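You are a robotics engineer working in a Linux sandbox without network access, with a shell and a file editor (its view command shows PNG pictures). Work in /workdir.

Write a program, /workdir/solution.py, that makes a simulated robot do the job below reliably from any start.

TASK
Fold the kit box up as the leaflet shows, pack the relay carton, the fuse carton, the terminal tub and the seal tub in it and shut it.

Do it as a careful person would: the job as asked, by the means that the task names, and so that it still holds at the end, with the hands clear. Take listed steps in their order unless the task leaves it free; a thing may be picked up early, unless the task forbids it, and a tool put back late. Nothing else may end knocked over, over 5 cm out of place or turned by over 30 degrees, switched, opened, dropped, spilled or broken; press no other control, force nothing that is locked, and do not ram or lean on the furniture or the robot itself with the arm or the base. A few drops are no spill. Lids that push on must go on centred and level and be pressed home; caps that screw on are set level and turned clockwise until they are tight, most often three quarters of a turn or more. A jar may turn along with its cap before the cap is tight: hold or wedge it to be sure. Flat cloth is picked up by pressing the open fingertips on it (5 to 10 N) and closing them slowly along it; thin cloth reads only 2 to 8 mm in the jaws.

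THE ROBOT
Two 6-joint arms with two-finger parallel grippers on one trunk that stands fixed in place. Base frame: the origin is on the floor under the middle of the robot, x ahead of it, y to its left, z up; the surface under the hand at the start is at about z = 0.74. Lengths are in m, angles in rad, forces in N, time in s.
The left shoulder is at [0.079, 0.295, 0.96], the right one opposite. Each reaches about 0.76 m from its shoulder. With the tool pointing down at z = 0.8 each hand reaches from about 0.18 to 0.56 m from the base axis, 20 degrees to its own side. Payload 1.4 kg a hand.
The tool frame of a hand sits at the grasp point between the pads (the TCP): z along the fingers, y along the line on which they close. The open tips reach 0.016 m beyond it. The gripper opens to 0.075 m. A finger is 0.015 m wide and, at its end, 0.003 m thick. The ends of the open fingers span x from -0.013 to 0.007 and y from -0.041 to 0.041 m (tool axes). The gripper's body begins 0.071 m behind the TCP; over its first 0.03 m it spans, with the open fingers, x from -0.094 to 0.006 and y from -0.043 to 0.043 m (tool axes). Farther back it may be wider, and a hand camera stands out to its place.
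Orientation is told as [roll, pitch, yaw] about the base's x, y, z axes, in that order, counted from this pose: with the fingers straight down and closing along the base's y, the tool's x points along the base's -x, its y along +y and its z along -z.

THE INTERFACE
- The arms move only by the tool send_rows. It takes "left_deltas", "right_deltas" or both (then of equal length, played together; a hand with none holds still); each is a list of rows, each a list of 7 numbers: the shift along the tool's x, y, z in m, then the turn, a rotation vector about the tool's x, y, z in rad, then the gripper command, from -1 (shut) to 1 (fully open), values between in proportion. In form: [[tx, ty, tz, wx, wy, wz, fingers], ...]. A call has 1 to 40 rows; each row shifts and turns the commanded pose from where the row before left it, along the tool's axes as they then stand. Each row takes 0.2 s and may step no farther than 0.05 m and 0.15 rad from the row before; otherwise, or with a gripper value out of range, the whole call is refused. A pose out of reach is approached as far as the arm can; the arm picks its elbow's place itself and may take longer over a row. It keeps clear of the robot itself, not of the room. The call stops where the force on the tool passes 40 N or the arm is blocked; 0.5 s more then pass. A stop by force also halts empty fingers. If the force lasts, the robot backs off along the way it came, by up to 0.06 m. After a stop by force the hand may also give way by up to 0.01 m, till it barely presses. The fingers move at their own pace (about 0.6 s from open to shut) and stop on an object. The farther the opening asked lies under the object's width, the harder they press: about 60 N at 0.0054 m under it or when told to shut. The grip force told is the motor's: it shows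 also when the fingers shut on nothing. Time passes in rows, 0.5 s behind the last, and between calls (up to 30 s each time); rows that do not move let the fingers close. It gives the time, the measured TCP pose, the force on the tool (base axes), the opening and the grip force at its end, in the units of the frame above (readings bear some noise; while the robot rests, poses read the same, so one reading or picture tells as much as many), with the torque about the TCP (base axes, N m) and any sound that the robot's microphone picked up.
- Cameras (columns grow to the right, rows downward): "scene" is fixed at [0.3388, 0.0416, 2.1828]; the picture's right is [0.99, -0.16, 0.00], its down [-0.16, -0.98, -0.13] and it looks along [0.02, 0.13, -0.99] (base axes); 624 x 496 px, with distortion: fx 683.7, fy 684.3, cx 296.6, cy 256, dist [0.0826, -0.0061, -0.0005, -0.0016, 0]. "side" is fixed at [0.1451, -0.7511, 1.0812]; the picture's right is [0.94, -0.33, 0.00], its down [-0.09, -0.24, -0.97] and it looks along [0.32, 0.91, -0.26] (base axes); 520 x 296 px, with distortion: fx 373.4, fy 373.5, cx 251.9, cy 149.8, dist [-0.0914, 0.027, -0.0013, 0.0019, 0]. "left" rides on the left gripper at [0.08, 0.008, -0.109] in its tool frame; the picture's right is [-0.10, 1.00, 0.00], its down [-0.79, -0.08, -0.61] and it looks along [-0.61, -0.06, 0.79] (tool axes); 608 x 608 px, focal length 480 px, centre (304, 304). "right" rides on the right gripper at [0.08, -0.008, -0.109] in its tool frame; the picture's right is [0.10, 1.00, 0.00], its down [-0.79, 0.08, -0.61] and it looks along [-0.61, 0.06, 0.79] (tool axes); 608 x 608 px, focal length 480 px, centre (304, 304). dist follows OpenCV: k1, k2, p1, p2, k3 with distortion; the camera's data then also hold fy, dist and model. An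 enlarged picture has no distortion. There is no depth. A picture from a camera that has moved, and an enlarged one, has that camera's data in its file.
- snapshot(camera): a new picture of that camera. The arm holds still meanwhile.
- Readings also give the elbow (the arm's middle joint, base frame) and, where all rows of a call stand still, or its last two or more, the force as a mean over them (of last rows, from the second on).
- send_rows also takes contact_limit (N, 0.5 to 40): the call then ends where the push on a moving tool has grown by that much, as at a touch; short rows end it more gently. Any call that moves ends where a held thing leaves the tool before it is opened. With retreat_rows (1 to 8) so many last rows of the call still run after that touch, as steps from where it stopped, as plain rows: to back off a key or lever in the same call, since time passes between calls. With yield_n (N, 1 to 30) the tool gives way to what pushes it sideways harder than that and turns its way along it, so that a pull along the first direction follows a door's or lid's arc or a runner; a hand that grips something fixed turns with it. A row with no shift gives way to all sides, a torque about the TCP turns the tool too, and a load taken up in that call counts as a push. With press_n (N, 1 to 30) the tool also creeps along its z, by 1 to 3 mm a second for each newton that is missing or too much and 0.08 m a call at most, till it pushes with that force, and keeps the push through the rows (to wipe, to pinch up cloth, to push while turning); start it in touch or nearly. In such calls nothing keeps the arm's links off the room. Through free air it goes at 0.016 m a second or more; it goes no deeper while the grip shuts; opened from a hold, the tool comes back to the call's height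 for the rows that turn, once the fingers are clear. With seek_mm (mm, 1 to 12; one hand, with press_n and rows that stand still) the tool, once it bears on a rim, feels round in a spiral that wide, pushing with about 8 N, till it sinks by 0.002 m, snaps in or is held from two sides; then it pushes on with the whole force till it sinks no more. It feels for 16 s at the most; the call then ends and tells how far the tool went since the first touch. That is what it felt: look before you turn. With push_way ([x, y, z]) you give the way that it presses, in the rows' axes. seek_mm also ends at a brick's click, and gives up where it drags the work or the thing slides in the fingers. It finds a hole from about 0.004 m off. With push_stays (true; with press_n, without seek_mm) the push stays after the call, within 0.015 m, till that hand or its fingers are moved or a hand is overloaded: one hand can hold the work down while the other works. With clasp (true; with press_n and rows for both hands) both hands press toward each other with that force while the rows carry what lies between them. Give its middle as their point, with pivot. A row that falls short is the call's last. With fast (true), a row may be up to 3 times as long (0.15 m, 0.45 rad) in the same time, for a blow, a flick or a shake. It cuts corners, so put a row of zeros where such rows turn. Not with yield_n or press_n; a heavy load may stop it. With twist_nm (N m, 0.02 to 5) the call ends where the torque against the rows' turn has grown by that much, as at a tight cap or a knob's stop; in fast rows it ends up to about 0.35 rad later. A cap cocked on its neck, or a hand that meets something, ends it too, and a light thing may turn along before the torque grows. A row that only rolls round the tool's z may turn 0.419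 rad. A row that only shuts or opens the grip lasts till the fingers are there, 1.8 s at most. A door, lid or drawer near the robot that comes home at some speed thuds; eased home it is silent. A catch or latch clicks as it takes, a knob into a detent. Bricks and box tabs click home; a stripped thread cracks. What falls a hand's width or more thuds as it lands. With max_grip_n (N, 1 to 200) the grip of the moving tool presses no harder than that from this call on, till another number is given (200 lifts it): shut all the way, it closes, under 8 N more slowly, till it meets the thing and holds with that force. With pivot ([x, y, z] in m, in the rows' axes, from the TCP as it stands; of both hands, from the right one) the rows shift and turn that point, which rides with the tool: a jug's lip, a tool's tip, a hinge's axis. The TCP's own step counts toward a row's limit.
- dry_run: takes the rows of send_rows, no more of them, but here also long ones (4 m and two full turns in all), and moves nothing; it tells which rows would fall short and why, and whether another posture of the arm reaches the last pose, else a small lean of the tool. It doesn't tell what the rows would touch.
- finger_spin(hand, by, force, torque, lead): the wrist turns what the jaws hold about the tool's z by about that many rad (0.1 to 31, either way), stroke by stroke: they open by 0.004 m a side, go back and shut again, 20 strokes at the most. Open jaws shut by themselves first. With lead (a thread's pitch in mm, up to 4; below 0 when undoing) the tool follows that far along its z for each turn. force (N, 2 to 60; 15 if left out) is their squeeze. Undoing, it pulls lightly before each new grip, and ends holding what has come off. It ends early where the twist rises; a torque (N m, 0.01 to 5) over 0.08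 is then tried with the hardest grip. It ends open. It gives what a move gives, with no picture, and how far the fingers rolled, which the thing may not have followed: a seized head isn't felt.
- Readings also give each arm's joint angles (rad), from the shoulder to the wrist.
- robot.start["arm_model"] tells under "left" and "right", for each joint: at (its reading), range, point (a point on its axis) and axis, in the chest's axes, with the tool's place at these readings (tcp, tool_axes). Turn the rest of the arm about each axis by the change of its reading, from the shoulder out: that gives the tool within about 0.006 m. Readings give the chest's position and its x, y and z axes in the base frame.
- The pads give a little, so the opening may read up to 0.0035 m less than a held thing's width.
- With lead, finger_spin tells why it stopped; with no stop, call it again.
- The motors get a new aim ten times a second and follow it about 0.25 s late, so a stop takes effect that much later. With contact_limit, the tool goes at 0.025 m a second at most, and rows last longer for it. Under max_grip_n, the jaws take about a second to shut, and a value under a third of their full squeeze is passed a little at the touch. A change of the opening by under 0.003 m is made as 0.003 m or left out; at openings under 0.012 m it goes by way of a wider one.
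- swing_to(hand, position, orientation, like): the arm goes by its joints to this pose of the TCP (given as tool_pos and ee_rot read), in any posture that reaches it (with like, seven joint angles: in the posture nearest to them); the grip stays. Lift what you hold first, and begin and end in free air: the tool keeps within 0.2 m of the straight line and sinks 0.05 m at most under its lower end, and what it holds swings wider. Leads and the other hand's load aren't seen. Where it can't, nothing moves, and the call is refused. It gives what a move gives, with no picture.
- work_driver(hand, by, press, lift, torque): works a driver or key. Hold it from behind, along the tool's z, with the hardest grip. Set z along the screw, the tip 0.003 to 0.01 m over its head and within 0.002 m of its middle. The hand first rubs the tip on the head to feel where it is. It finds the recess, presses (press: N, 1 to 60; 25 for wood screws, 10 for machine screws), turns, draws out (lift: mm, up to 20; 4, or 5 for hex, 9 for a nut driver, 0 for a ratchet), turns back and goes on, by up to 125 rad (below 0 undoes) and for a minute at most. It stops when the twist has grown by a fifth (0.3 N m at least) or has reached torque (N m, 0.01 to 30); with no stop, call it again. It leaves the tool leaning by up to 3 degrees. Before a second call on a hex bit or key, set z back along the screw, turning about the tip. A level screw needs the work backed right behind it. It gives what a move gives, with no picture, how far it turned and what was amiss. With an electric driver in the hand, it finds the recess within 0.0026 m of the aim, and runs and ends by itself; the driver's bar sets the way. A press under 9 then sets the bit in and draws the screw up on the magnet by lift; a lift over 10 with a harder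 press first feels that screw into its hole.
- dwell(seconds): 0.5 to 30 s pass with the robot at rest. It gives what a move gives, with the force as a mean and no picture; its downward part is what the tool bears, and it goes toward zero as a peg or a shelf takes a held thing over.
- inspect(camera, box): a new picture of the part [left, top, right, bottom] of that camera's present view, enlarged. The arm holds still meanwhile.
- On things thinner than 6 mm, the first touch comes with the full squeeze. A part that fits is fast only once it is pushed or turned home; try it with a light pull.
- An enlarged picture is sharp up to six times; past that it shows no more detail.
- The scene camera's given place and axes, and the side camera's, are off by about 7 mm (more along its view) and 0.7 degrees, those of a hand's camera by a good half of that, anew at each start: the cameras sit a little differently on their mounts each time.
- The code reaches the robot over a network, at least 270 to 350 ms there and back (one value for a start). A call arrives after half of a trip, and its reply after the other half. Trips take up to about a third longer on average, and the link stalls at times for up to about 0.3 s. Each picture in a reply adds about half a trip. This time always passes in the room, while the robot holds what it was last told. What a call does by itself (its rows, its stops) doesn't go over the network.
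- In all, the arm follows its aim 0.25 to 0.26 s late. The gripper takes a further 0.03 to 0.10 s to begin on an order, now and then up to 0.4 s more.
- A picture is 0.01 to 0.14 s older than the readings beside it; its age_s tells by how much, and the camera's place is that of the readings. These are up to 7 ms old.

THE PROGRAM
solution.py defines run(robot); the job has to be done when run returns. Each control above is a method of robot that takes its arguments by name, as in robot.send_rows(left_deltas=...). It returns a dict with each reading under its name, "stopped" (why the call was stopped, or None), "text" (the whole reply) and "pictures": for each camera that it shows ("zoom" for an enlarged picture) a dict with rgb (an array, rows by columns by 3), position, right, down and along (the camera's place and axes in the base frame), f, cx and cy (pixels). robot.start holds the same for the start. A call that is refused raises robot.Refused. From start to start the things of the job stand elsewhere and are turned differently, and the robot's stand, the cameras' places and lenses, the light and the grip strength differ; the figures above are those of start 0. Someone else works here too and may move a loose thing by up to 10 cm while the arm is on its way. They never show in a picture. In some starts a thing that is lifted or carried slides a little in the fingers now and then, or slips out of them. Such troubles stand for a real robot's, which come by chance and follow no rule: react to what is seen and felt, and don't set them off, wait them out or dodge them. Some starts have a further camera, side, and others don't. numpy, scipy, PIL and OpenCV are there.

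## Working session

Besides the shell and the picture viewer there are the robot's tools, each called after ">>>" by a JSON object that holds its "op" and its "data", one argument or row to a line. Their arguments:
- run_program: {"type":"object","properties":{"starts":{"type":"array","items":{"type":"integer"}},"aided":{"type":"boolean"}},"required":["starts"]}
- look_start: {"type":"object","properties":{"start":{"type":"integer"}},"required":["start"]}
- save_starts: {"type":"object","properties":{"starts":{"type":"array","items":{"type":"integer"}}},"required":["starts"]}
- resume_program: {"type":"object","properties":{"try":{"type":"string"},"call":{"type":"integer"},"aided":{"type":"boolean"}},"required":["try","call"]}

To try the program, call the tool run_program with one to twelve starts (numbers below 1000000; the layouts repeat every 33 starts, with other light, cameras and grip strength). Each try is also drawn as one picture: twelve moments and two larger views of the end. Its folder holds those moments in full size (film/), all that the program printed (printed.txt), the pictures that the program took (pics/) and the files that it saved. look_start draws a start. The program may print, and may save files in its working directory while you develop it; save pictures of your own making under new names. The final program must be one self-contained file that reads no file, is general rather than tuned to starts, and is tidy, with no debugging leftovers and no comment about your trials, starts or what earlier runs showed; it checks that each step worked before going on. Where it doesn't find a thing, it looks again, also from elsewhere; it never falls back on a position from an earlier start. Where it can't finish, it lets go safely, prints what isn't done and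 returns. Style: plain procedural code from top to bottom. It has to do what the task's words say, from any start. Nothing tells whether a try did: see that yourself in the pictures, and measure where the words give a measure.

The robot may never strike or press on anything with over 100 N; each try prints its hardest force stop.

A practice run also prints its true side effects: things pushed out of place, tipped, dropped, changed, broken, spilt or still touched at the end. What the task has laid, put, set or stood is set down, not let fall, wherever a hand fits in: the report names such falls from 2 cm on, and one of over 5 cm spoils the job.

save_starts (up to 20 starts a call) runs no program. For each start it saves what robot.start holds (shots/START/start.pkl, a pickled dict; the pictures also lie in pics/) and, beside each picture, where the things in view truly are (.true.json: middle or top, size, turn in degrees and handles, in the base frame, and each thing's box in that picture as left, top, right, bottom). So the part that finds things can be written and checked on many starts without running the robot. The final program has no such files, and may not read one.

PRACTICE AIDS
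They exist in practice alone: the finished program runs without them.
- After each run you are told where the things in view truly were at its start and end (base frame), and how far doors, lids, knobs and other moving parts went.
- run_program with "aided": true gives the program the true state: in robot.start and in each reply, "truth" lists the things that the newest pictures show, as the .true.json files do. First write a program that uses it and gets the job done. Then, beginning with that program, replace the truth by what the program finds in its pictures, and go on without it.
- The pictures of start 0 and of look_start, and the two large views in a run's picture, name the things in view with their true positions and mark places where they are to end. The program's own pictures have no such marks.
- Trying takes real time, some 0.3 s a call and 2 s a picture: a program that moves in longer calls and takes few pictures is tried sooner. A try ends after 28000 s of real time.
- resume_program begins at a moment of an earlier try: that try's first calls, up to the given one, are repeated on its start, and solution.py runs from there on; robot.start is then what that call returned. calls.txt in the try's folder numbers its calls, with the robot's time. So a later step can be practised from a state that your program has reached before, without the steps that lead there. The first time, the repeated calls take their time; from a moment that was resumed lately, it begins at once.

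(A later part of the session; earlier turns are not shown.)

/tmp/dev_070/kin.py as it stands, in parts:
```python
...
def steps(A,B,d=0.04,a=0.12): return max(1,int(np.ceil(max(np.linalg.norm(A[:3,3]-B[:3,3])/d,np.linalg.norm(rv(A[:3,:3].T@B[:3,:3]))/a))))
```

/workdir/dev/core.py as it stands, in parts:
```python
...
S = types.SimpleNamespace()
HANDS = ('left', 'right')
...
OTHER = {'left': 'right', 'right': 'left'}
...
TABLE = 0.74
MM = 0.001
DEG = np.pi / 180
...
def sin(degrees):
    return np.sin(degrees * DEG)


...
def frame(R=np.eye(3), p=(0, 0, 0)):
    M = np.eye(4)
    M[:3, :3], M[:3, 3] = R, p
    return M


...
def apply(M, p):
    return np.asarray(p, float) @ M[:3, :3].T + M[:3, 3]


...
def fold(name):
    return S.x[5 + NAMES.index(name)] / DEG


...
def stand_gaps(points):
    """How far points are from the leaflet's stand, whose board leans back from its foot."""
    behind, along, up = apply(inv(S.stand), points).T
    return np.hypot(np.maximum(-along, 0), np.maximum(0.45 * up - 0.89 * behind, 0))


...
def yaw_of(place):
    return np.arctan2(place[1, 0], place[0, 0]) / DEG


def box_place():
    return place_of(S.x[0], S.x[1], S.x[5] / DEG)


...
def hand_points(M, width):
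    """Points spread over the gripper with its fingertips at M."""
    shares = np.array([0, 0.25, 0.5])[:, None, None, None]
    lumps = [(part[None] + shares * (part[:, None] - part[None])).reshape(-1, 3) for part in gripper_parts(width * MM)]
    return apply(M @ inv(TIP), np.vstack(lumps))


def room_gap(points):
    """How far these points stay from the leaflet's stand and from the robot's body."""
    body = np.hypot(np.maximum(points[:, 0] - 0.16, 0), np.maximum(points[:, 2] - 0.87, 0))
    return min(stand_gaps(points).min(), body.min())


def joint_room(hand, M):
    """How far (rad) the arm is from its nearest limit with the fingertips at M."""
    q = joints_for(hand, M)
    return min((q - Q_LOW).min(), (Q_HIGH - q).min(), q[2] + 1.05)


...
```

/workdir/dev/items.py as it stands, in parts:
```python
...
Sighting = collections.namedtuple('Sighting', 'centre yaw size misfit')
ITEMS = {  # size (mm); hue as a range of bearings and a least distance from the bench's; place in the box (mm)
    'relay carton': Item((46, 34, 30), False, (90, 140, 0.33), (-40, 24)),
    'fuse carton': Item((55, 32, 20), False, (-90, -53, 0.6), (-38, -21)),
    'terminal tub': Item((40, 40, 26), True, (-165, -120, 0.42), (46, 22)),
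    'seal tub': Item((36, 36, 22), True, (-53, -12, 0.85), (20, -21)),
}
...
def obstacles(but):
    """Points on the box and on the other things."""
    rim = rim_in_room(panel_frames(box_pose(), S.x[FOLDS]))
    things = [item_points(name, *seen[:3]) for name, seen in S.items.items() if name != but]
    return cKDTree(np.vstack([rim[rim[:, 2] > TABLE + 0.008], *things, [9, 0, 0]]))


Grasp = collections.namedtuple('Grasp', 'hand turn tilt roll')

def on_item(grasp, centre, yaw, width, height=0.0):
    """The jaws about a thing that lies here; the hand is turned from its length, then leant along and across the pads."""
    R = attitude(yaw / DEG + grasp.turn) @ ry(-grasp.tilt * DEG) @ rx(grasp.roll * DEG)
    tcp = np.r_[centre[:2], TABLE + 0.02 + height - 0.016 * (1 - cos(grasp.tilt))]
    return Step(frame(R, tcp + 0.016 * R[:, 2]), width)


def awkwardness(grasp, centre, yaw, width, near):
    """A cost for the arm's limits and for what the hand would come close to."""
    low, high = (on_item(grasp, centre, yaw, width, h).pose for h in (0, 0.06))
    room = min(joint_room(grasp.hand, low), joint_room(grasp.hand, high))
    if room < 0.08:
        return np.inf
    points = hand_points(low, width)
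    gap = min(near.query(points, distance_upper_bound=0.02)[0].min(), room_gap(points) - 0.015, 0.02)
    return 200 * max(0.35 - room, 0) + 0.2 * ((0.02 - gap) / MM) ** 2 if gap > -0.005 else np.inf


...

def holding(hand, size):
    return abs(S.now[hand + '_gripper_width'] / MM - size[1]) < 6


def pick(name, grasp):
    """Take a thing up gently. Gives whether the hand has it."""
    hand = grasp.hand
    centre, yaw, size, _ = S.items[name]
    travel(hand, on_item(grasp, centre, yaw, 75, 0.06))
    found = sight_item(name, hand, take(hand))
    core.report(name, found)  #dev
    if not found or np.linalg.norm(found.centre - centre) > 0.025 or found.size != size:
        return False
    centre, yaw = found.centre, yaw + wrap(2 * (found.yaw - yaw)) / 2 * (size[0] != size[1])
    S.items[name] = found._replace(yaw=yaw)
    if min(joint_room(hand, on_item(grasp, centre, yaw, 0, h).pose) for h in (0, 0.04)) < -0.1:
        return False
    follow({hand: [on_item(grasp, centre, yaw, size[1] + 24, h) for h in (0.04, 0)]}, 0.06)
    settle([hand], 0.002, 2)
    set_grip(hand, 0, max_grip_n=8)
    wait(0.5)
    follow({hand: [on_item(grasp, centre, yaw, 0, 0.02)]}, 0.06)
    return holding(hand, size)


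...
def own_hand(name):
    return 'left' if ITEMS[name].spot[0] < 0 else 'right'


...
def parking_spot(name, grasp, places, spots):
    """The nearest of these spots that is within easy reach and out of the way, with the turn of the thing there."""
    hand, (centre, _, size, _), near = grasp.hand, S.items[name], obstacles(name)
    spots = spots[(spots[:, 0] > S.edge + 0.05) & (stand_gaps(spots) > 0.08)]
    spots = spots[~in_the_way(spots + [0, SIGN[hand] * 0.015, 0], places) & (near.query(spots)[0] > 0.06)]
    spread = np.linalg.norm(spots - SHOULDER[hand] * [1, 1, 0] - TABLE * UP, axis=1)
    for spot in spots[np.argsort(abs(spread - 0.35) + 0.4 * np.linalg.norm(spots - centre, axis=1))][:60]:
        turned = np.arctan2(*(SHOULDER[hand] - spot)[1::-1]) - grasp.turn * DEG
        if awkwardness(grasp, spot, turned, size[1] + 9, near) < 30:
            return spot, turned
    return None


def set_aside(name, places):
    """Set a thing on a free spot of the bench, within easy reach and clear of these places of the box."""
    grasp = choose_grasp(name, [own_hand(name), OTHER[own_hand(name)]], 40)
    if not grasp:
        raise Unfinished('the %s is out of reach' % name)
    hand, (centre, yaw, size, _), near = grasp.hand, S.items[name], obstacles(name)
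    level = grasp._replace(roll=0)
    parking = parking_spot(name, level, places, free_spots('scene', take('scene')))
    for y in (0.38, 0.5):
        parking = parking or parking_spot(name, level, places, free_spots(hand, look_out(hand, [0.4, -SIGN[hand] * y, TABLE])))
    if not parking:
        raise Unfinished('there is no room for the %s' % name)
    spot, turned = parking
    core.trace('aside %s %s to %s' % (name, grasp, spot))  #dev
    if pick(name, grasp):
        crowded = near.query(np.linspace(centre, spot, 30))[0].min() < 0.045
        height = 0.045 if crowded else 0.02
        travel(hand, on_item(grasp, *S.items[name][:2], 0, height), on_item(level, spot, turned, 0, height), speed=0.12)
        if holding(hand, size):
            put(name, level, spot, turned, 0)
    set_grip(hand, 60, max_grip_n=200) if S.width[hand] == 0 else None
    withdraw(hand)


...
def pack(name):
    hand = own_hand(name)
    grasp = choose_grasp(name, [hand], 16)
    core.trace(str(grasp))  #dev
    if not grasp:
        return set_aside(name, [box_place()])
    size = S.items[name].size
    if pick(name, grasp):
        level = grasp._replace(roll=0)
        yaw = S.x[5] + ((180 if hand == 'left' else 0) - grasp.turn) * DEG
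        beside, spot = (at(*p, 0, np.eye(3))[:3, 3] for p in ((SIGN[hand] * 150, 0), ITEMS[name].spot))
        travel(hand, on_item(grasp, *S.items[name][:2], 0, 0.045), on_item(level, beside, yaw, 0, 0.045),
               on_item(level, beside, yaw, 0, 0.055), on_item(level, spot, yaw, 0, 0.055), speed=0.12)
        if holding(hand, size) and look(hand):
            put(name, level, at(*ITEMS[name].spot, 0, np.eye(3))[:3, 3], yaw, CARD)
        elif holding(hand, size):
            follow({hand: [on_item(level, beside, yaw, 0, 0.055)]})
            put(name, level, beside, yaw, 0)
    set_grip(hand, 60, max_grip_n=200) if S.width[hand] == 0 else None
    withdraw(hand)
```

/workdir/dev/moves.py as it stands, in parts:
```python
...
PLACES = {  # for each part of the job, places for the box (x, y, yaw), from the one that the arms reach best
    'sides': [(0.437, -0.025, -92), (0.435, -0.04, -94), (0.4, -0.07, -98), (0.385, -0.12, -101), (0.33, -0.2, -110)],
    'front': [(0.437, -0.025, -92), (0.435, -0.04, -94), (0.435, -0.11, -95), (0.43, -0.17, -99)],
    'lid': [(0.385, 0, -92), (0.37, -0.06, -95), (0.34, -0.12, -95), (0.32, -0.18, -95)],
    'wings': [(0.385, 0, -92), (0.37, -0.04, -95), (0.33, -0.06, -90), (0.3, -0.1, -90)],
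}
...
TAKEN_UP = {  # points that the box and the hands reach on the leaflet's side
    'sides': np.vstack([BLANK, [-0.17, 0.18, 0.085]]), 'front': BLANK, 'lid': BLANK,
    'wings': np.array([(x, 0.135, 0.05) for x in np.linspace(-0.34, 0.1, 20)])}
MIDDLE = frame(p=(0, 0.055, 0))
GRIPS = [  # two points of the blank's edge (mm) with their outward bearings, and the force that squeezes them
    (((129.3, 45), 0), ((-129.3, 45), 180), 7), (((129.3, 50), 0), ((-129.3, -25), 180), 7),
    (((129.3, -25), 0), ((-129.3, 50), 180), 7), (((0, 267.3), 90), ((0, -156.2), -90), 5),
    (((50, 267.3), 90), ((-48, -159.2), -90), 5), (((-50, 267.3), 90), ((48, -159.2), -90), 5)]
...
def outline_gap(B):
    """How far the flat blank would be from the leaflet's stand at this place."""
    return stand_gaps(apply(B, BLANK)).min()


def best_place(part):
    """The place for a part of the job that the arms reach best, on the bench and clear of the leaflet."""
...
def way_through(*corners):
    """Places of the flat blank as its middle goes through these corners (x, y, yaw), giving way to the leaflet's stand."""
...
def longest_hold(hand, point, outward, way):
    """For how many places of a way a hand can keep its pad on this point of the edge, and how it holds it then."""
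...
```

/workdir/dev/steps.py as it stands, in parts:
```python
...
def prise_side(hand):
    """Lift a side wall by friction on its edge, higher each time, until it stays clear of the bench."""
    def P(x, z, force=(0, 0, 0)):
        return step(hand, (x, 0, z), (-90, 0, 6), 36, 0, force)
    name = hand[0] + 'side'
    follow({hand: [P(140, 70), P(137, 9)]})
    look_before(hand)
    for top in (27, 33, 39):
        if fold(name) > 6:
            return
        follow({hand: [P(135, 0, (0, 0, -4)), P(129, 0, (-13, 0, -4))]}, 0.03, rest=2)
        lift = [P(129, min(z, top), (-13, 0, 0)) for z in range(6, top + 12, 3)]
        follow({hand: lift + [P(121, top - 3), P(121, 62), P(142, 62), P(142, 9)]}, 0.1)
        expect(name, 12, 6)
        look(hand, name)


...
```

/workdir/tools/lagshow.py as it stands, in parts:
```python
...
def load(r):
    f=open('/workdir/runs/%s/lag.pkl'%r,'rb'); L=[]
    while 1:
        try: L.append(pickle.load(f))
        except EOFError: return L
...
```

>>> {"op": "resume_program", "data": {
  "try": "071_start1",
  "call": 146,
  "aided": true
}}

```text
start 1: the program ran to its end; ended at 551 s after 83 calls; force stops 0; side effects: none; picture: runs/075_start1/film.png
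truly, at the start (base frame, m): kit box middle [0.365, -0.138, 0.741], turned -94.0 degrees; relay carton middle [0.379, 0.165, 0.755], turned 36.0 degrees; kit box inside top [0.367, -0.138, 0.743], turned -94.0 degrees; fuse carton middle [0.418, 0.097, 0.75], turned 164.0 degrees; terminal tub middle [0.453, -0.335, 0.753], turned -108.0 degrees; seal tub middle [0.36, -0.313, 0.751], turned 23.0 degrees; kit box right side middle [0.358, -0.246, 0.741], turned to 0.0 degrees (shut 90.0, open 0.0); kit box right front ear middle [0.268, -0.24, 0.741], turned to -0.0 degrees (shut 90.0, open 0.0); kit box right back ear middle [0.446, -0.251, 0.741], turned to 0.0 degrees (shut 90.0, open 0.0); kit box front wall middle [0.277, -0.132, 0.741], turned to -0.0 degrees (shut 90.0, open 0.0); kit box right lid wing middle [0.533, -0.247, 0.741], turned to 0.0 degrees (shut 90.0, open 0.0); kit box back wall middle [0.453, -0.144, 0.741], turned to -0.0 degrees (shut 90.0, open 0.0); kit box wall top middle [0.252, -0.131, 0.741], turned to -0.0 degrees (shut 90.0, open 0.0); kit box inner wall middle [0.228, -0.129, 0.741], turned to 0.0 degrees (shut 90.0, open 0.0); kit box lid middle [0.536, -0.149, 0.741], turned to -0.0 degrees (shut 90.0, open 0.0); kit box left side middle [0.372, -0.03, 0.741], turned to 0.0 degrees (shut 90.0, open 0.0)
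truly, at the end (base frame, m): kit box middle [0.382, -0.126, 0.742], turned -102.0 degrees; relay carton middle [0.414, 0.242, 0.755], turned -9.0 degrees; kit box inside top [0.383, -0.126, 0.743], turned -102.0 degrees; fuse carton middle [0.45, 0.315, 0.75], turned -178.0 degrees; terminal tub middle [0.427, -0.4, 0.753], turned -33.0 degrees; seal tub middle [0.373, -0.524, 0.751], turned 68.0 degrees; kit box left side middle [0.4, -0.039, 0.763], turned to 85.5 degrees (shut 90.0, open 0.0); kit box right side middle [0.364, -0.213, 0.763], turned to 83.8 degrees (shut 90.0, open 0.0); kit box right back ear middle [0.431, -0.202, 0.765], turned to 88.2 degrees (shut 90.0, open 0.0); kit box left back ear middle [0.458, -0.076, 0.765], turned to 86.3 degrees (shut 90.0, open 0.0); kit box left front ear middle [0.33, -0.052, 0.765], turned to 84.8 degrees (shut 90.0, open 0.0); kit box right front ear middle [0.306, -0.173, 0.766], turned to 87.3 degrees (shut 90.0, open 0.0); kit box right lid wing middle [0.532, -0.257, 0.742], turned to 0.0 degrees (shut 90.0, open 0.0); kit box left lid wing middle [0.572, -0.065, 0.742], turned to 0.0 degrees (shut 90.0, open 0.0); kit box back wall middle [0.468, -0.143, 0.741], turned to -0.0 degrees (shut 90.0, open 0.0); kit box front wall middle [0.295, -0.108, 0.742], turned to 0.0 degrees (shut 90.0, open 0.0)
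truly, parts that move: kit box right side turns from 90 (shut) to 0 (open) degrees: 0 at the start, 0 to 143.2 on the way, 83.8 at the end; kit box right front ear turns from 90 (shut) to 0 (open) degrees: -0 at the start, -20.5 to 149 on the way, 87.3 at the end; kit box right back ear turns from 90 (shut) to 0 (open) degrees: 0 at the start, -20.5 to 150.5 on the way, 88.2 at the end; kit box front wall turns from 90 (shut) to 0 (open) degrees: -0 at the start, -0 to -0 on the way, 0 at the end; kit box right lid wing turns from 90 (shut) to 0 (open) degrees: 0 at the start, 0 to 0 on the way, 0 at the end; kit box back wall turns from 90 (shut) to 0 (open) degrees: -0 at the start, -0.1 to -0 on the way, -0 at the end; kit box wall top turns from 90 (shut) to 0 (open) degrees: -0 at the start, -0 to -0 on the way, -0 at the end; kit box inner wall turns from 90 (shut) to 0 (open) degrees: 0 at the start, 0 to 0 on the way, -0 at the end
done  | rside=84 lside=86 rfe=87 lfe=85 rbe=88 lbe=86 (382 -126 742 y-102 t0)
```

```bash
cd /workdir; grep -E "prise_side|STOPPED|BEGIN|LOST|look" runs/075_start1/log.txt | cut -c1-190 | head -30
```

```text
[146] BEGIN raising the right wall  |  (383 -126 742 y-102 t0) t262 real 2
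[148] look left True fit 0.84 n419 r6 c0 [-1.2  0.9  0. ] box [ 378.5 -131.7] -101.8 (383 -126 742 y-102 t0) 
[150] prise_side R[119.3  -2.1   9.7] e[ 0.2 -2.1 -1.2] F[ 1 -1  1] w36 |  (383 -126 741 y-102 t0)
[151] look right True fit 0.89 n390 r6 c0 [ 0.4 -0.1  0.5] box [ 378.5 -131.7] -101.8 (383 -126 741 y-102 t0) 
[152] prise_side R[107.   -1.7   3.3] e[-4.1 -1.7  1.4] F[16 -5  7] w37 |  (383 -126 741 y-102 t0)
[153] prise_side R[123.7  -1.9  10.7] e[-0.4 -1.9 -0.2] F[0 0 2] w36 | rside=17 (383 -125 741 y-102 t0)
[154] look right True fit 0.86 n327 r5 c0 [-0.2 -0.6  0.2] box [ 378.6 -131.7] -101.8 (383 -125 741 y-102 t0) rside=16/17
[163] look scene True fit 0.90 n641 r19 c14 box [ 378.7 -130.5] -101.6 (383 -125 742 y-102 t0) rside=86/85 rfe=-9/-8 rbe=-8/-8
[163] BEGIN raising the left wall  | rside=85 rfe=-8 rbe=-8 (383 -125 742 y-102 t0) t324 real 96
[165] look right True fit 0.84 n599 r5 c0 [-0.2  0.  -1.5] box [ 378.8 -130.6] -101.6 (383 -125 742 y-102 t0) rside=86/85 rfe=-9/-8 rbe=-8/-8
[167] prise_side L[-119.4   -0.1   11.2] e[-0.3 -0.1  0.3] F[-2 -1  2] w36 | rside=85 rfe=-8 rbe=-8 (383 -125 741 y-102 t0)
[168] look left True fit 0.89 n356 r6 c0 [ 0.1 -0.1  0.8] box [ 378.8 -130.5] -101.6 (383 -125 741 y-102 t0) rside=86/85 rfe=-9/-8 rbe=-8/-8
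[169] prise_side L[-105.    -1.6    3.1] e[ 6.1 -1.6  1.2] F[-16  -4   5] w37 | rside=85 rfe=-8 rbe=-8 (383 -125 741 y-102 t0)
[170] prise_side L[-121.5   -3.    10.2] e[ 2.6 -3.  -0.6] F[0 0 1] w36 | rside=85 lside=5 rfe=-8 rbe=-8 (383 -125 741 y-102 t0)
[171] look left True fit 0.89 n335 r5 c0 [-1.   0.2  0.3] box [ 378.7 -130.6] -101.6 (383 -125 741 y-102 t0) rside=86/85 lside=5/5 rfe=-9/-8 rbe=-8/-8
[172] prise_side L[-104.6   -0.3    3.2] e[ 6.5 -0.3  1.3] F[-13   3   6] w37 | rside=85 lside=5 rfe=-8 rbe=-8 (383 -125 741 y-102 t0)
[173] prise_side L[-118.6   -1.3   14.2] e[ 5.5 -1.3  3.3] F[1 1 2] w36 | rside=85 lside=40 rfe=-8 rbe=-8 (383 -125 741 y-102 t0)
[174] look left True fit 0.88 n327 r5 c0 [-1.1  0.3 -0.4] box [ 378.7 -130.6] -101.6 (383 -125 741 y-102 t0) rside=86/85 lside=39/40 rfe=-9/-8 rbe=-8/-8
[183] look scene True fit 0.88 n621 r19 c0 box [ 378.2 -131.7] -101.8 (382 -126 742 y-102 t0) rside=86/85 lside=85/86 rfe=-9/-8 lfe=-9/-8 rbe=-7/-8 lbe=-6/-8
[183] BEGIN turning the left ears in  | rside=85 lside=86 rfe=-8 lfe=-8 rbe=-8 lbe=-8 (382 -126 742 y-102 t0) t396 real 205
[185] look right True fit 0.85 n576 r5 c0 [ 0.  -0.3 -1. ] box [ 378.2 -131.7] -101.8 (382 -126 742 y-102 t0) rside=86/85 lside=85/86 rfe=-9/-8 lfe=-9/-8 rbe=-7/-8 lbe=-8/-8
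[188] look left True fit 0.94 n215 r6 c0 [-0.  -0.4 -0.2] box [ 378.2 -131.6] -101.8 (382 -126 741 y-102 t0) rside=86/85 lside=85/86 rfe=-9/-8 lfe=-9/? rbe=-7/-8 lbe=-8/-8
[193] look left True fit 0.84 n240 r7 c0 [1.1 3.7 0.2] box [ 378.4 -131.6] -101.8 (382 -126 741 y-102 t0) rside=86/85 lside=85/86 rfe=-9/-8 lfe=-8/-8 rbe=-7/-8 lbe=82/86
[201] look right True fit 0.86 n591 r5 c0 [-0.5  0.7  0.5] box [ 378.6 -131.4] -101.8 (382 -126 742 y-102 t0) rside=86/85 lside=85/86 rfe=-9/-8 lfe=82/85 rbe=-8/-8 lbe=86/86
[206] look scene True fit 0.88 n616 r18 c14 box [ 378.2 -131.4] -101.8 (382 -126 742 y-102 t0) rside=86/85 lside=85/86 rfe=-9/-8 lfe=82/85 rbe=-8/-8 lbe=86/86
[206] BEGIN turning the right ears in  | rside=85 lside=86 rfe=-8 lfe=85 rbe=-8 lbe=86 (382 -126 742 y-102 t0) t473 real 307
[208] look left True fit 0.88 n448 r5 c0 [ 0.4 -0.5 -0.4] box [ 378.3 -131.4] -101.8 (382 -126 742 y-102 t0) rside=86/85 lside=85/86 rfe=-9/-8 lfe=83/85 rbe=-8/-8 lbe=86/86
[211] look right True fit 0.93 n233 r5 c0 [ 0.4 -0.3 -0.2] box [ 378.2 -131.4] -101.8 (382 -126 741 y-102 t0) rside=86/85 lside=85/86 rfe=-9/? lfe=83/85 rbe=-8/-8 lbe=86/86
[216] look right True fit 0.91 n233 r5 c0 [-1.1  2.7 -0.4] box [ 378.5 -131.2] -101.7 (382 -126 741 y-102 t0) rside=86/85 lside=85/86 rfe=-9/-8 lfe=85/85 rbe=82/88 lbe=86/86
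[224] look left True fit 0.86 n579 r5 c0 [ 1.3  1.8 -0.2] box [ 378.1 -131.3] -101.8 (382 -126 742 y-102 t0) rside=86/84 lside=85/86 rfe=82/87 lfe=85/85 rbe=87/88 lbe=86/86
```

```bash
cd /workdir; python - <<'E'
p='dev/steps.py'; s=open(p).read()
s=s.replace('''    for top in (27, 33, 39):
        if fold(name) > 6:
            return
''','''    for top in (27, 30, 35, 40):
        if fold(name) > 6:
            return
        top -= int(43 * sin(fold(name)))
''')
open(p,'w').write(s)
E
cat > /tmp/g1.py <<'E'
import sys,pickle; sys.path.insert(0,'/workdir/dev')
import core
from items import *
st=pickle.load(open('/workdir/runs/071_start55/ck_look_round.pkl','rb'))[1]; vars(S).update(st)
print('edge',S.edge)
np.set_printoptions(precision=2,suppress=True)
centre=np.array([.186,.112,.751]); yaw=81*DEG
for hand in HANDS:
  for turn in (0,90,180,270):
    best=[]
    for tilt in range(-40,41,8):
      for roll in (0,-8,8,-16,16,-24,24):
        g=Grasp(hand,turn,tilt,roll); low,high=(on_item(g,centre,yaw,56,h).pose for h in (0,0.06))
        room=min(joint_room(hand,low),joint_room(hand,high)); gap=room_gap(hand_points(low,56))
        best.append((round(min(room/0.08,gap/0.01),2),tilt,roll,round(room,2),round(gap*1000)))
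    print(hand,turn,sorted(best)[::-1][:4])
E
python /tmp/g1.py; python - <<'E'
import sys; sys.path.insert(0,'/workdir/tools'); sys.path.insert(0,'/workdir/dev')
import fitpose
for k in (22,14): print(fitpose.LAY[k])
E
```

```text
edge 0.1785
left 0 [(np.float64(0.0), 40, 24, np.float64(0.65), 0), (np.float64(0.0), 40, 16, np.float64(0.5), 0), (np.float64(0.0), 40, 8, np.float64(0.35), 0), (np.float64(0.0), 40, 0, np.float64(0.21), 0)]
left 90 [(np.float64(1.25), -24, 16, np.float64(0.73), 13), (np.float64(1.21), -16, 8, np.float64(0.77), 12), (np.float64(1.21), -32, 16, np.float64(0.61), 12), (np.float64(1.12), -16, 0, np.float64(0.68), 11)]
left 180 [(np.float64(0.0), 0, -16, np.float64(0.01), 0), (np.float64(0.0), 0, -24, np.float64(0.08), 0), (np.float64(0.0), -8, -8, np.float64(0.04), 0), (np.float64(0.0), -8, -16, np.float64(0.12), 0)]
left 270 [(np.float64(0.0), 0, 24, np.float64(0.02), 0), (np.float64(0.0), -8, 24, np.float64(0.13), 0), (np.float64(0.0), -8, 16, np.float64(0.07), 0), (np.float64(0.0), -8, 8, np.float64(0.01), 0)]
right 0 [(np.float64(-8.41), -32, 24, np.float64(-0.67), 0), (np.float64(-8.44), -24, 24, np.float64(-0.68), 0), (np.float64(-8.52), -40, 24, np.float64(-0.68), 0), (np.float64(-8.59), -16, 24, np.float64(-0.69), 0)]
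right 90 [(np.float64(1.21), -16, 8, np.float64(0.17), 12), (np.float64(1.12), -16, 0, np.float64(0.42), 11), (np.float64(1.05), -16, -8, np.float64(0.66), 11), (np.float64(1.01), -24, 8, np.float64(0.08), 11)]
right 180 [(np.float64(0.0), 40, 24, np.float64(0.59), 0), (np.float64(0.0), 40, 16, np.float64(0.66), 0), (np.float64(0.0), 40, 8, np.float64(0.72), 0), (np.float64(0.0), 40, 0, np.float64(0.78), 0)]
right 270 [(np.float64(0.0), 40, 24, np.float64(0.41), 0), (np.float64(0.0), 40, 16, np.float64(0.29), 0), (np.float64(0.0), 40, 8, np.float64(0.19), 0), (np.float64(0.0), 40, 0, np.float64(0.1), 0)]
{'edge': np.float64(0.1720000000000002), 'stand': array([[ 0.95105652, -0.30901699,  0.        ,  0.61738247],
       [ 0.30901699,  0.95105652,  0.        , -0.0388    ],
       [ 0.        ,  0.        ,  1.        ,  0.74      ],
       [ 0.        ,  0.        ,  0.        ,  1.        ]]), 'things': {'kit box': {'name': 'kit box', 'centre': [0.318, -0.168, 0.741], 'size': [0.173, 0.133, 0.003], 'yaw': -92.0, 'tilt': 0, 'foot_top_z': [0.74, 0.743], 'box': [277, 259, 355, 329]}, 'relay carton': {'name': 'relay carton', 'centre': [0.382, 0.103, 0.755], 'size': [0.046, 0.034, 0.03], 'yaw': -36.0, 'tilt': 0, 'foot_top_z': [0.74, 0.77], 'box': [293, 190, 298, 197]}, 'kit box inside': {'name': 'kit box inside', 'top': [0.32, -0.168, 0.743], 'size': [0.146, 0.096], 'yaw': -92.0}, 'fuse carton': {'name': 'fuse carton', 'centre': [0.232, 0.05, 0.75], 'size': [0.055, 0.032, 0.02], 'yaw': -104.0, 'tilt': 0, 'foot_top_z': [0.74, 0.76], 'box': [244, 217, 260, 241]}, 'terminal tub': {'name': 'terminal tub', 'centre': [0.25, -0.416, 0.753], 'size': [0.04, 0.04, 0.026], 'yaw': 47.0, 'tilt': 0, 'foot_top_z': [0.74, 0.766], 'box': [317, 414, 335, 431]}, 'seal tub': {'name': 'seal tub',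 'centre': [0.489, -0.402, 0.751], 'size': [0.036, 0.036, 0.022], 'yaw': -142.0, 'tilt': 0, 'foot_top_z': [0.74, 0.762]}, 'kit box left front ear': {'name': 'kit box left front ear', 'centre': [0.231, -0.058, 0.741], 'handles': [[0.21, -0.066, 0.741]], 'moves': 'turns', 'axis': [0.03, 1.0, 0.0], 'pivot': [0.258, -0.058, 0.741], 'now': -0.0, 'shut_open': [90.0, 0.0], 'box': [252, 259, 278, 280]}, 'kit box left side': {'name': 'kit box left side', 'centre': [0.321, -0.06, 0.741], 'moves': 'turns', 'axis': [1.0, -0.03, 0.0], 'pivot': [0.321, -0.082, 0.741], 'now': 0.0, 'shut_open': [90.0, 0.0], 'box': [273, 244, 330, 274]}, 'kit box left back ear': {'name': 'kit box left back ear', 'centre': [0.409, -0.063, 0.741], 'handles': [[0.427, -0.072, 0.741]], 'moves': 'turns', 'axis': [-0.03, -1.0, 0.0], 'pivot': [0.384, -0.061, 0.741], 'now': 0.0, 'shut_open': [90.0, 0.0], 'box': [324, 241, 349, 258]}, 'kit box front wall': {'name': 'kit box front wall', 'centre': [0.23, -0.166, 0.741], 'moves': 'turns', 'axis': [0.03, 1.0, 0.0], 'pivot': [0.252, -0.166, 0.741], 'now': -0.0, 'shut_open': [90.0, 0.0], 'box': [259, 275, 293, 327]}, 'kit box wall top': {'name': 'kit box wall top', 'centre': [0.205, -0.165, 0.741], 'moves': 'turns', 'axis': [0.03, 1.0, 0.0], 'pivot': [0.209, -0.165, 0.741], 'now': -0.0, 'shut_open': [90.0, 0.0], 'box': [257, 281, 273, 325]}, 'kit box inner wall': {'name': 'kit box inner wall', 'centre': [0.181, -0.164, 0.741], 'handles': [[0.168, -0.164, 0.741]], 'moves': 'turns', 'axis': [0.03, 1.0, 0.0], 'pivot': [0.202, -0.165, 0.741], 'now': 0.0, 'shut_open': [90.0, 0.0], 'box': [240, 282, 269, 325]}, 'kit box back wall': {'name': 'kit box back wall', 'centre': [0.406, -0.17, 0.741], 'moves': 'turns', 'axis': [-0.03, -1.0, 0.0], 'pivot': [0.385, -0.17, 0.741], 'now':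 -0.0, 'shut_open': [90.0, 0.0], 'box': [331, 254, 374, 328]}, 'kit box left lid wing': {'name': 'kit box left lid wing', 'centre': [0.495, -0.075, 0.741], 'handles': [[0.505, -0.064, 0.741]], 'moves': 'turns', 'axis': [1.0, -0.03, 0.0], 'pivot': [0.492, -0.091, 0.741], 'now': 0.0, 'shut_open': [90.0, 0.0], 'box': [350, 231, 394, 255]}, 'kit box right side': {'name': 'kit box right side', 'centre': [0.315, -0.276, 0.741], 'moves': 'turns', 'axis': [-1.0, 0.03, 0.0], 'pivot': [0.316, -0.255, 0.741], 'now': 0.0, 'shut_open': [90.0, 0.0]}, 'kit box right front ear': {'name': 'kit box right front ear', 'centre': [0.225, -0.274, 0.741], 'handles': [[0.204, -0.269, 0.741]], 'moves': 'turns', 'axis': [0.03, 1.0, 0.0], 'pivot': [0.252, -0.275, 0.741], 'now': -0.0, 'shut_open': [90.0, 0.0]}}, 'hands': {'left': array([[-0.9999255 ,  0.00702991,  0.00997854,  0.2743    ],
       [ 0.00699959,  0.99997079, -0.00306992, -0.0029    ],
       [-0.00999983, -0.00299985, -0.9999455 ,  0.9546    ],
       [ 0.        ,  0.        ,  0.        ,  1.        ]]), 'right': array([[-9.99995500e-01,  2.99992200e-03, -2.09997970e-05,
         2.91600000e-01],
       [ 2.99999550e-03,  9.99971000e-01, -6.99991133e-03,
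        -4.11300000e-01],
       [-1.69406589e-21, -6.99994283e-03, -9.99975500e-01,
         1.03060000e+00],
       [ 0.00000000e+00,  0.00000000e+00,  0.00000000e+00,
         1.00000000e+00]])}}
{'edge': np.float64(0.20000000000000023), 'stand': array([[ 0.98768834,  0.15643447,  0.        ,  0.42748612],
       [-0.15643447,  0.98768834,  0.        , -0.00316708],
       [ 0.        ,  0.        ,  1.        ,  0.74      ],
       [ 0.        ,  0.        ,  0.        ,  1.        ]]), 'things': {'kit box': {'name': 'kit box', 'centre': [0.354, -0.181, 0.741], 'size': [0.173, 0.133, 0.003], 'yaw': -135.0, 'tilt': 0, 'foot_top_z': [0.74, 0.743], 'box': [173, 256, 280, 348]}, 'relay carton': {'name': 'relay carton', 'centre': [0.291, 0.042, 0.755], 'size': [0.046, 0.034, 0.03], 'yaw': -63.0, 'tilt': 0, 'foot_top_z': [0.74, 0.77], 'box': [307, 221, 329, 241]}, 'kit box inside': {'name': 'kit box inside', 'top': [0.355, -0.182, 0.743], 'size': [0.146, 0.096], 'yaw': -135.0}, 'fuse carton': {'name': 'fuse carton', 'centre': [0.31, 0.263, 0.75], 'size': [0.055, 0.032, 0.02], 'yaw': 76.0, 'tilt': 0, 'foot_top_z': [0.74, 0.76], 'box': [400, 180, 431, 202]}, 'terminal tub': {'name': 'terminal tub', 'centre': [0.287, -0.4, 0.753], 'size': [0.04, 0.04, 0.026], 'yaw': 173.0, 'tilt': 0, 'foot_top_z': [0.74, 0.766]}, 'seal tub': {'name': 'seal tub', 'centre': [0.253, -0.337, 0.751], 'size': [0.036, 0.036, 0.022], 'yaw': -109.0, 'tilt': 0, 'foot_top_z': [0.74, 0.762], 'box': [122, 277, 144, 297]}, 'kit box inner wall': {'name': 'kit box inner wall', 'centre': [0.256, -0.084, 0.741], 'handles': [[0.247, -0.075, 0.741]], 'moves': 'turns', 'axis': [0.7, 0.71, 0.0], 'pivot': [0.271, -0.099, 0.741], 'now': 0.0, 'shut_open': [90.0, 0.0], 'box': [210, 216, 292, 260]}, 'kit box left front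 ear': {'name': 'kit box left front ear', 'centre': [0.365, -0.04, 0.741], 'handles': [[0.344, -0.032, 0.741]], 'moves': 'turns', 'axis': [0.7, 0.71, 0.0], 'pivot': [0.385, -0.059, 0.741], 'now': -0.0, 'shut_open': [90.0, 0.0], 'box': [281, 260, 304, 292]}, 'kit box wall top': {'name': 'kit box wall top', 'centre': [0.273, -0.101, 0.741], 'moves': 'turns', 'axis': [0.7, 0.71, 0.0], 'pivot': [0.276, -0.104, 0.741], 'now': -0.0, 'shut_open': [90.0, 0.0], 'box': [209, 234, 287, 263]}, 'kit box front wall': {'name': 'kit box front wall', 'centre': [0.291, -0.119, 0.741], 'moves': 'turns', 'axis': [0.7, 0.71, 0.0], 'pivot': [0.306, -0.134, 0.741], 'now': -0.0, 'shut_open': [90.0, 0.0], 'box': [199, 236, 288, 284]}, 'kit box right back ear': {'name': 'kit box right back ear', 'centre': [0.341, -0.319, 0.741], 'handles': [[0.356, -0.329, 0.741]], 'moves': 'turns', 'axis': [-0.7, -0.71, 0.0], 'pivot': [0.323, -0.303, 0.741], 'now': 0.0, 'shut_open': [90.0, 0.0], 'box': [148, 309, 173, 340]}, 'kit box left side': {'name': 'kit box left side', 'centre': [0.43, -0.104, 0.741], 'moves': 'turns', 'axis': [0.71, -0.7, 0.0], 'pivot': [0.415, -0.119, 0.741], 'now': 0.0, 'shut_open': [90.0, 0.0], 'box': [256, 285, 299, 353]}, 'kit box right lid wing': {'name': 'kit box right lid wing', 'centre': [0.409, -0.373, 0.741], 'handles': [[0.408, -0.387, 0.741]], 'moves': 'turns', 'axis': [-0.71, 0.7, 0.0], 'pivot': [0.418, -0.359, 0.741], 'now': 0.0, 'shut_open': [90.0, 0.0], 'box': [128, 342, 166, 398]}, 'kit box right side': {'name': 'kit box right side', 'centre': [0.278, -0.258, 0.741], 'moves': 'turns', 'axis': [-0.71, 0.7, 0.0], 'pivot': [0.293, -0.242, 0.741], 'now': 0.0, 'shut_open': [90.0, 0.0], 'box': [154, 250, 199, 316]}, 'kit box right front ear': {'name': 'kit box right front ear',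 'centre': [0.214, -0.194, 0.741], 'handles': [[0.202, -0.177, 0.741]], 'moves': 'turns', 'axis': [0.7, 0.71, 0.0], 'pivot': [0.233, -0.214, 0.741], 'now': -0.0, 'shut_open': [90.0, 0.0], 'box': [180, 227, 208, 257]}, 'kit box back wall': {'name': 'kit box back wall', 'centre': [0.417, -0.243, 0.741], 'moves': 'turns', 'axis': [-0.7, -0.71, 0.0], 'pivot': [0.401, -0.227, 0.741], 'now': -0.0, 'shut_open': [90.0, 0.0], 'box': [165, 317, 255, 370]}}, 'hands': {'left': array([[-0.999884  ,  0.00604193,  0.01398123,  0.2743    ],
       [ 0.00599938,  0.99997725, -0.00308394, -0.009     ],
       [-0.01399954, -0.0029997 , -0.9998975 ,  0.9546    ],
       [ 0.        ,  0.        ,  0.        ,  1.        ]]), 'right': array([[-0.999935  , -0.01096923,  0.00310966,  0.3175    ],
       [-0.01099973,  0.99988983, -0.00996623, -0.3576    ],
       [-0.003     , -0.00999979, -0.9999455 ,  1.0026    ],
       [ 0.        ,  0.        ,  0.        ,  1.        ]])}}
```

```bash
cd /workdir; python - <<'E'
p='dev/items.py'; s=open(p).read()
s=s.replace("Grasp = collections.namedtuple('Grasp', 'hand turn tilt roll')","Grasp = collections.namedtuple('Grasp', 'hand turn tilt roll span')")
a=s.index('def awkwardness'); b=s.index('def pick')
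s=s[:a]+'''def awkwardness(grasp, centre, yaw, spare, near):
    """A cost for the arm's limits and for what the hand would come close to, with its jaws this much wider than the thing."""
    width = min(grasp.span + spare, 75)
    low, high = (on_item(grasp, centre, yaw, width, h).pose for h in (0, 0.06))
    room = min(joint_room(grasp.hand, low), joint_room(grasp.hand, high))
    if room < 0.08:
        return np.inf
    points = hand_points(low, width)
    gap = min(near.query(points, distance_upper_bound=0.02)[0].min(), room_gap(points) - 0.012, 0.02)
    return 200 * max(0.35 - room, 0) + 0.2 * ((0.02 - gap) / MM) ** 2 if gap > -0.005 else np.inf


def choose_grasp(name, hands, for_packing):
    """The best way to take a thing, or None. For packing, the hand is nearly upright and takes a carton by its sides."""
    centre, yaw, size, _ = S.items[name]
    near, best = obstacles(name), (np.inf, None)
    turns = range(0, 360, 30 if size[0] == size[1] else 180 if for_packing else 90)
    spans = {turn: size[0] if turn % 180 else size[1] for turn in turns}
    options = [(abs(tilt) + 3 * abs(roll) + 25 * hands.index(hand) + 4 * (spans[turn] - size[1]),
                Grasp(hand, turn, tilt, roll, spans[turn])) for hand in hands for turn in turns
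               for tilt in (range(-8, 17, 8) if for_packing else range(-24, 41, 8)) for roll in (0, -8, 8, -16, 16)]
    for cost, grasp in sorted(options):
        if cost < best[0]:
            best = min(best, (cost + awkwardness(grasp, centre, yaw, 24, near), grasp), key=lambda b: b[0])
    return best[1]


def holding(grasp):
    return abs(S.now[grasp.hand + '_gripper_width'] / MM - grasp.span) < 6


'''+s[b:]
s=s.replace("on_item(grasp, centre, yaw, size[1] + 24, h)","on_item(grasp, centre, yaw, min(grasp.span + 24, 75), h)")
s=s.replace("holding(hand, size)","holding(grasp)")
s=s.replace("hand, (centre, _, size, _), near = grasp.hand, S.items[name], obstacles(name)\n    spots =","hand, centre, near = grasp.hand, S.items[name].centre, obstacles(name)\n    spots =")
s=s.replace("awkwardness(grasp, spot, turned, size[1] + 9, near)","awkwardness(grasp, spot, turned, 9, near)")
s=s.replace("[own_hand(name), OTHER[own_hand(name)]], 40)","[own_hand(name), OTHER[own_hand(name)]], False)")
s=s.replace("choose_grasp(name, [hand], 16)","choose_grasp(name, [hand], True)")
s=s.replace("    hand, (centre, yaw, size, _), near = grasp.hand, S.items[name], obstacles(name)\n    level =","    hand, centre, near = grasp.hand, S.items[name].centre, obstacles(name)\n    level =")
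s=s.replace("    size = S.items[name].size\n    if pick(name, grasp):\n        level","    if pick(name, grasp):\n        level")
open(p,'w').write(s)
E
cat > tools/reachmap.py <<'E'
import sys,pickle; sys.path.insert(0,'/workdir/dev')
import core
from items import *
from multiprocessing import Pool
st=pickle.load(open('/workdir/runs/071_start55/ck_look_round.pkl','rb'))[1]; vars(S).update(st)
S.stand=frame(p=(9,0,TABLE)); S.x[:2]=(2,2)
name=sys.argv[1]
def f(a):
    x,y=a; n=0
    for yaw in (0,30,60,90,120,150):
        S.items={name:Sighting(np.array([x,y,.751]),yaw*DEG,ITEMS[name].size,0)}
        n+=choose_grasp(name,[own_hand(name),OTHER[own_hand(name)]],False) is not None
    return n
xs=[.175,.185,.195,.21,.23,.26,.35,.5,.55,.6,.63]; ys=[0,.1,.2,.3,.4,.5,.6]
with Pool(8) as p: r=np.array(p.map(f,[(x,y) for x in xs for y in ys])).reshape(len(xs),-1)
for x,row in zip(xs,r): print(x,row)
E
nproc; time OMP_NUM_THREADS=1 python tools/reachmap.py 'fuse carton'
```

```text
2
0.175 [0 0 0 0 0 0 0]
0.185 [2 2 2 2 2 2 2]
0.195 [6 6 6 6 6 6 6]
0.21 [6 6 6 6 6 6 6]
0.23 [6 6 6 6 6 6 6]
0.26 [6 6 6 6 6 6 6]
0.35 [6 6 6 6 6 6 6]
0.5 [6 6 6 6 6 6 6]
0.55 [6 6 6 6 6 6 6]
0.6 [6 6 6 6 6 6 6]
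0.63 [6 6 6 6 6 6 4]
real	0m18.449s
user	0m35.638s
sys	0m0.151s
```

```bash
cd /workdir; cat > /tmp/p14.py <<'E'
import sys,pickle,time; sys.path.insert(0,'/workdir/dev')
import core
from moves import *
np.set_printoptions(precision=3,suppress=True)
st=pickle.load(open('/workdir/runs/071_start47/ck_look_round.pkl','rb'))[1]; vars(S).update(st)
print('edge',S.edge,'stand',S.stand[:2,3],yaw_of(S.stand),'box',S.x[:2],S.x[5]/DEG,'gap',outline_gap(box_place()))
for part in PLACES:
    p=best_place(part); print(part,p[:2,3],round(yaw_of(p)),'gap %.3f'%stand_gaps(apply(p,TAKEN_UP[part])).min())
place=best_place('sides')
A, B = ((*(M @ MIDDLE)[:2, 3], yaw_of(M)) for M in (box_place(), place))
way=way_through(A,B)
for M in way: print(M[:2,3],round(yaw_of(M)))
for one,other,sq in GRIPS:
    for edges in ((one,other),(other,one)):
        print(edges,[longest_hold(h,*e,way)[0] for h,e in zip(HANDS,edges)])
E
python /tmp/p14.py; cat tools/rehall.py; cat dev/fake.py | head -80
```

```text
edge 0.1965 stand [ 0.417 -0.043] -10.0 box [ 0.347 -0.193] -134.68465413957657 gap 0.025558009290814292
sides [ 0.33 -0.2 ] -110 gap 0.033
front [ 0.43 -0.17] -99 gap 0.000
lid [ 0.32 -0.18] -95 gap 0.017
wings [ 0.3 -0.1] -90 gap 0.007
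[ 0.347 -0.193] -135
[ 0.343 -0.194] -130
[ 0.339 -0.195] -125
[ 0.336 -0.197] -120
[ 0.333 -0.198] -115
[ 0.33 -0.2 ] -110
(((129.3, 45), 0), ((-129.3, 45), 180)) [0, 2]
(((-129.3, 45), 180), ((129.3, 45), 0)) [0, 6]
(((129.3, 50), 0), ((-129.3, -25), 180)) [0, 0]
(((-129.3, -25), 180), ((129.3, 50), 0)) [0, 6]
(((129.3, -25), 0), ((-129.3, 50), 180)) [0, 3]
(((-129.3, 50), 180), ((129.3, -25), 0)) [0, 0]
(((0, 267.3), 90), ((0, -156.2), -90)) [0, 0]
(((0, -156.2), -90), ((0, 267.3), 90)) [0, 5]
(((50, 267.3), 90), ((-48, -159.2), -90)) [0, 0]
(((-48, -159.2), -90), ((50, 267.3), 90)) [0, 6]
(((-50, 267.3), 90), ((48, -159.2), -90)) [0, 0]
(((48, -159.2), -90), ((-50, 267.3), 90)) [0, 4]
import sys; sys.path.insert(0,'/workdir/dev')
from fake import *
import fake,main,moves,items
core.S.heard='click'
def loc(*a): pass
main.locate=moves.locate=loc; main.bring_to=lambda p:None
class H(str):
    def __contains__(s,k): return True
setup(*map(float,sys.argv[2:5])); S.stand=frame(p=(9,0,TABLE)); S.edge=0.2
for h in HANDS: S.goal[h]=step(h,(170,0,85),(-90,0,15))
_f=steps.follow
def f2(paths,*a,**k):
    S.heard='click'; _f(paths,*a,**k); name=sys._getframe(1).f_code.co_name; r=F.rows[-1]; F.rows[-1]=(name,*r[1:]); line(name+' '+'+'.join(h[0] for h in paths),*r[1:])
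F.verbose=False; steps.follow=moves.follow=core.follow=f2
def once(what,action,done,*d):
    print('--',what); action()
    for h in HANDS: stand_by(h)
main.attempt=once; main.best_place=lambda p:box_place()
exec(sys.argv[1])
"""offline rehearsal: replaces follow/look by geometric checks"""
import sys,core,clash
from core import *
np.set_printoptions(precision=0,suppress=True,linewidth=190)
F=types.SimpleNamespace(rows=[],verbose=True,gaps=True,ignore=set())
def setup(x=0.41,y=0.0,yaw=-90):
    start_estimate(); S.x[26:]=0; S.x[0],S.x[1],S.x[5]=x,y,yaw*DEG
    S.goal={'left':Step(frame(DOWN,[.3,.4,.9]),75),'right':Step(frame(DOWN,[.3,-.4,.9]),75)}; S.width={h:75 for h in HANDS}
    S.slack={h:np.zeros(6) for h in HANDS}; F.rows=[]; S.adrift=set()
    S.robot=types.SimpleNamespace(dwell=lambda **k:{}); S.now={h+'_gripper_width':0.003 for h in HANDS}
def card_gap(A,N,skip=(),r=None):
    r=np.where(np.isin(N,('fore','wrist','nose')),0.032,0)
    Fr=panel_frames(box_pose(),S.x[FOLDS]); best=(9,'','')
    for i,o in enumerate(OUTLINES):
        if NAMES[i] in skip or (abs(Fr[i][2,2])>0.999 and apply(Fr[i],[*o[0],0])[2]<TABLE+.005): continue
        L=apply(inv(Fr[i]),A); k=np.nonzero((abs(L[:,2])<0.05)&(L[:,:2]>o.min(0)-.05).all(1)&(L[:,:2]<o.max(0)+.05).all(1))[0]
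        if not len(k): continue
        L=L[k]; d=np.where(within(o,L[:,:2]),abs(L[:,2]),cKDTree(RIM_POINT[RIM_PANEL==i]).query(L)[0])-CARD/2-r[k]; j=d.argmin(); best=min(best,(d[j],N[k[j]],NAMES[i]))
    return best
def follow(paths,speed=0,turn=0,rest=1,**o):
    n=max(map(len,paths.values())); jm=(9,);gp=(9,);mx=(9,);mz=(9,);cg=(9,'','',0)
    for k in range(n):
        new={h:p[min(k,len(p)-1)] for h,p in paths.items()}
        far=max(apart(S.goal[h].pose,v.pose)[0] for h,v in new.items())
        for s in ((0.33,.66,1) if far>0.04 else (1,)):
            M={h:between(S.goal[h].pose,new[h].pose,s) if h in new else S.goal[h].pose for h in HANDS}; q={h:ik(h,M[h]@inv(TIP)) for h in HANDS}
            W={h:S.goal[h].width+s*(new[h].width-S.goal[h].width) if h in new else S.goal[h].width for h in HANDS}
            for h in new:
                bad=apart(fk(h,q[h]),M[h]@inv(TIP))[0]; qq=q[h]+push_torques(h,q[h],new[h].force)/STIFFNESS
                m=np.minimum(qq-Q_LOW,Q_HIGH-qq); m[2]=min(m[2],qq[2]+1.33-0.25); jm=min(jm,(m.min()-bad*10,h[0]+str(m.argmin()+1),k))
                if F.gaps:
                    A,N,r=clash.arm(h,q[h],W[h]); i=(A[:,0]-r+9*(A[:,2]-r>0.885)).argmin(); mx=min(mx,(A[i,0]-r[i],N[i]))
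                    i=(A[:,2]+9*(N=='finger')).argmin(); mz=min(mz,(A[i,2]-TABLE,N[i]))
                    cg=min(cg,(*card_gap(A,N,F.ignore),k))
            if F.gaps:
                gp=min(gp,(*clash.gap(q['left'],W['left'],q['right'],W['right']),k))
                f={h:S.goal[h].force+s*(new.get(h,S.goal[h]).force-S.goal[h].force) for h in HANDS}
                if max(np.linalg.norm(v) for v in f.values())>1:
                    c={h:q[h]+push_torques(h,q[h],f[h])/STIFFNESS for h in HANDS}; g=clash.gap(c['left'],W['left'],c['right'],W['right']); gp=min(gp,(g[0],'CMD '+g[1],g[2],k))
        for h in new: S.goal[h]=new[h]
    name=sys._getframe(1).f_code.co_name; F.rows.append((name,jm,gp,mx,mz,cg))
    if F.verbose: line(name+' '+'+'.join(h[0] for h in paths),jm,gp,mx,mz,cg)
def line(name,jm,gp,mx,mz,cg):
    print('%-14s j %.2f %s@%d'%(name,*jm),*(['gap %.0f %s/%s@%d'%(gp[0]*1000,*gp[1:]),'x %.0f %s'%(mx[0]*1000,mx[1]),'z %.0f %s'%(mz[0]*1000,mz[1]),'card %.0f %s/%s@%d'%(cg[0]*1000,*cg[1:]) if cg[0]<0.03 else ''] if F.gaps else []))
def summary():
    out={}
    for name,*r in F.rows: out[name]=[min(a,b) for a,b in zip(r,out.get(name,r))]
    for name,r in out.items(): line(name,*r)
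def folds(**k):
    for n,a in k.items(): expect(n,a,1)
def ears(): folds(rside=72,lside=72,rfe=82,lfe=82,rbe=82,lbe=82)
def tray(): folds(rside=90,lside=90,rfe=90,lfe=90,rbe=82,lbe=82,front=90,top=90,inner=90)
core.follow=follow; core.look=lambda *a,**k:True; core.settle=lambda *a,**k:0; core.tip=lambda h:S.goal[h].pose; core.note=lambda r:None
def set_grip(h,w,**k): S.goal[h]=S.goal[h]._replace(width=w)
core.set_grip=set_grip
core.trace=lambda t:None; core.look_before=lambda h:None
import steps
from steps import *
def clear(h,st,skip=()):
    q=ik(h,st.pose@inv(TIP)); A,N,r=clash.arm(h,q,st.width); return card_gap(A,N,skip)
def jm(h,st):
    M=st.pose@inv(TIP); q=ik(h,M); m=np.minimum(q-Q_LOW,Q_HIGH-q); m[2]=min(m[2],q[2]+1.33-0.25); return m.min()-10*apart(fk(h,q),M)[0],m.argmin()+1
def low(h,st):
    q=ik(h,st.pose@inv(TIP)); A,N,r=clash.arm(h,q,st.width); return (A[:,2]+9*(N=='finger')).min()-TABLE,(A[:,0]-r+9*(A[:,2]-r>0.885)).min()
core.report=lambda *a:None
steps.reached=lambda h:(inv(at(0,0,0,np.eye(3)))@S.goal[h].pose)[:3,3]/MM*[SIGN[h],1,1]
def ph_sides():
    for h in ('right','left'): raise_side(h); stand_by('left'); stand_by('right')
    for h in HANDS: turn_ears(h); stand_by('left'); stand_by('right')
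def ph_front():
    folds(rside=87,lside=87,rfe=88,lfe=88,rbe=88,lbe=88); stand_by('right'); stand_by('left'); F.rows=[]
    hold_floor('right',33,14,18,stance2(-45,33,-6)); prise_front('left'); roll_front('left'); lock_front('left')
def ph_raise(): tray(); stand_by('right'); stand_by('left'); F.rows=[]; raise_lid(box_place())
def ph_wings():
    tray(); folds(back=48,lid=20); S.goal['left']=step('left',(32,-12,3),stance2(20,26,14)); S.goal['right']=step('right',(170,100,100),stance2(-90,52,12)); fold_wings_and_flap()
def ph_shut():
    tray(); folds(back=43,lid=18,rwing=92,lwing=92,flap=70); stand_by('right'); stand_by('left'); F.rows=[]; shut_lid()
PH=dict(sides=ph_sides,front=ph_front,rais=ph_raise,wings=ph_wings,shut=ph_shut)
```

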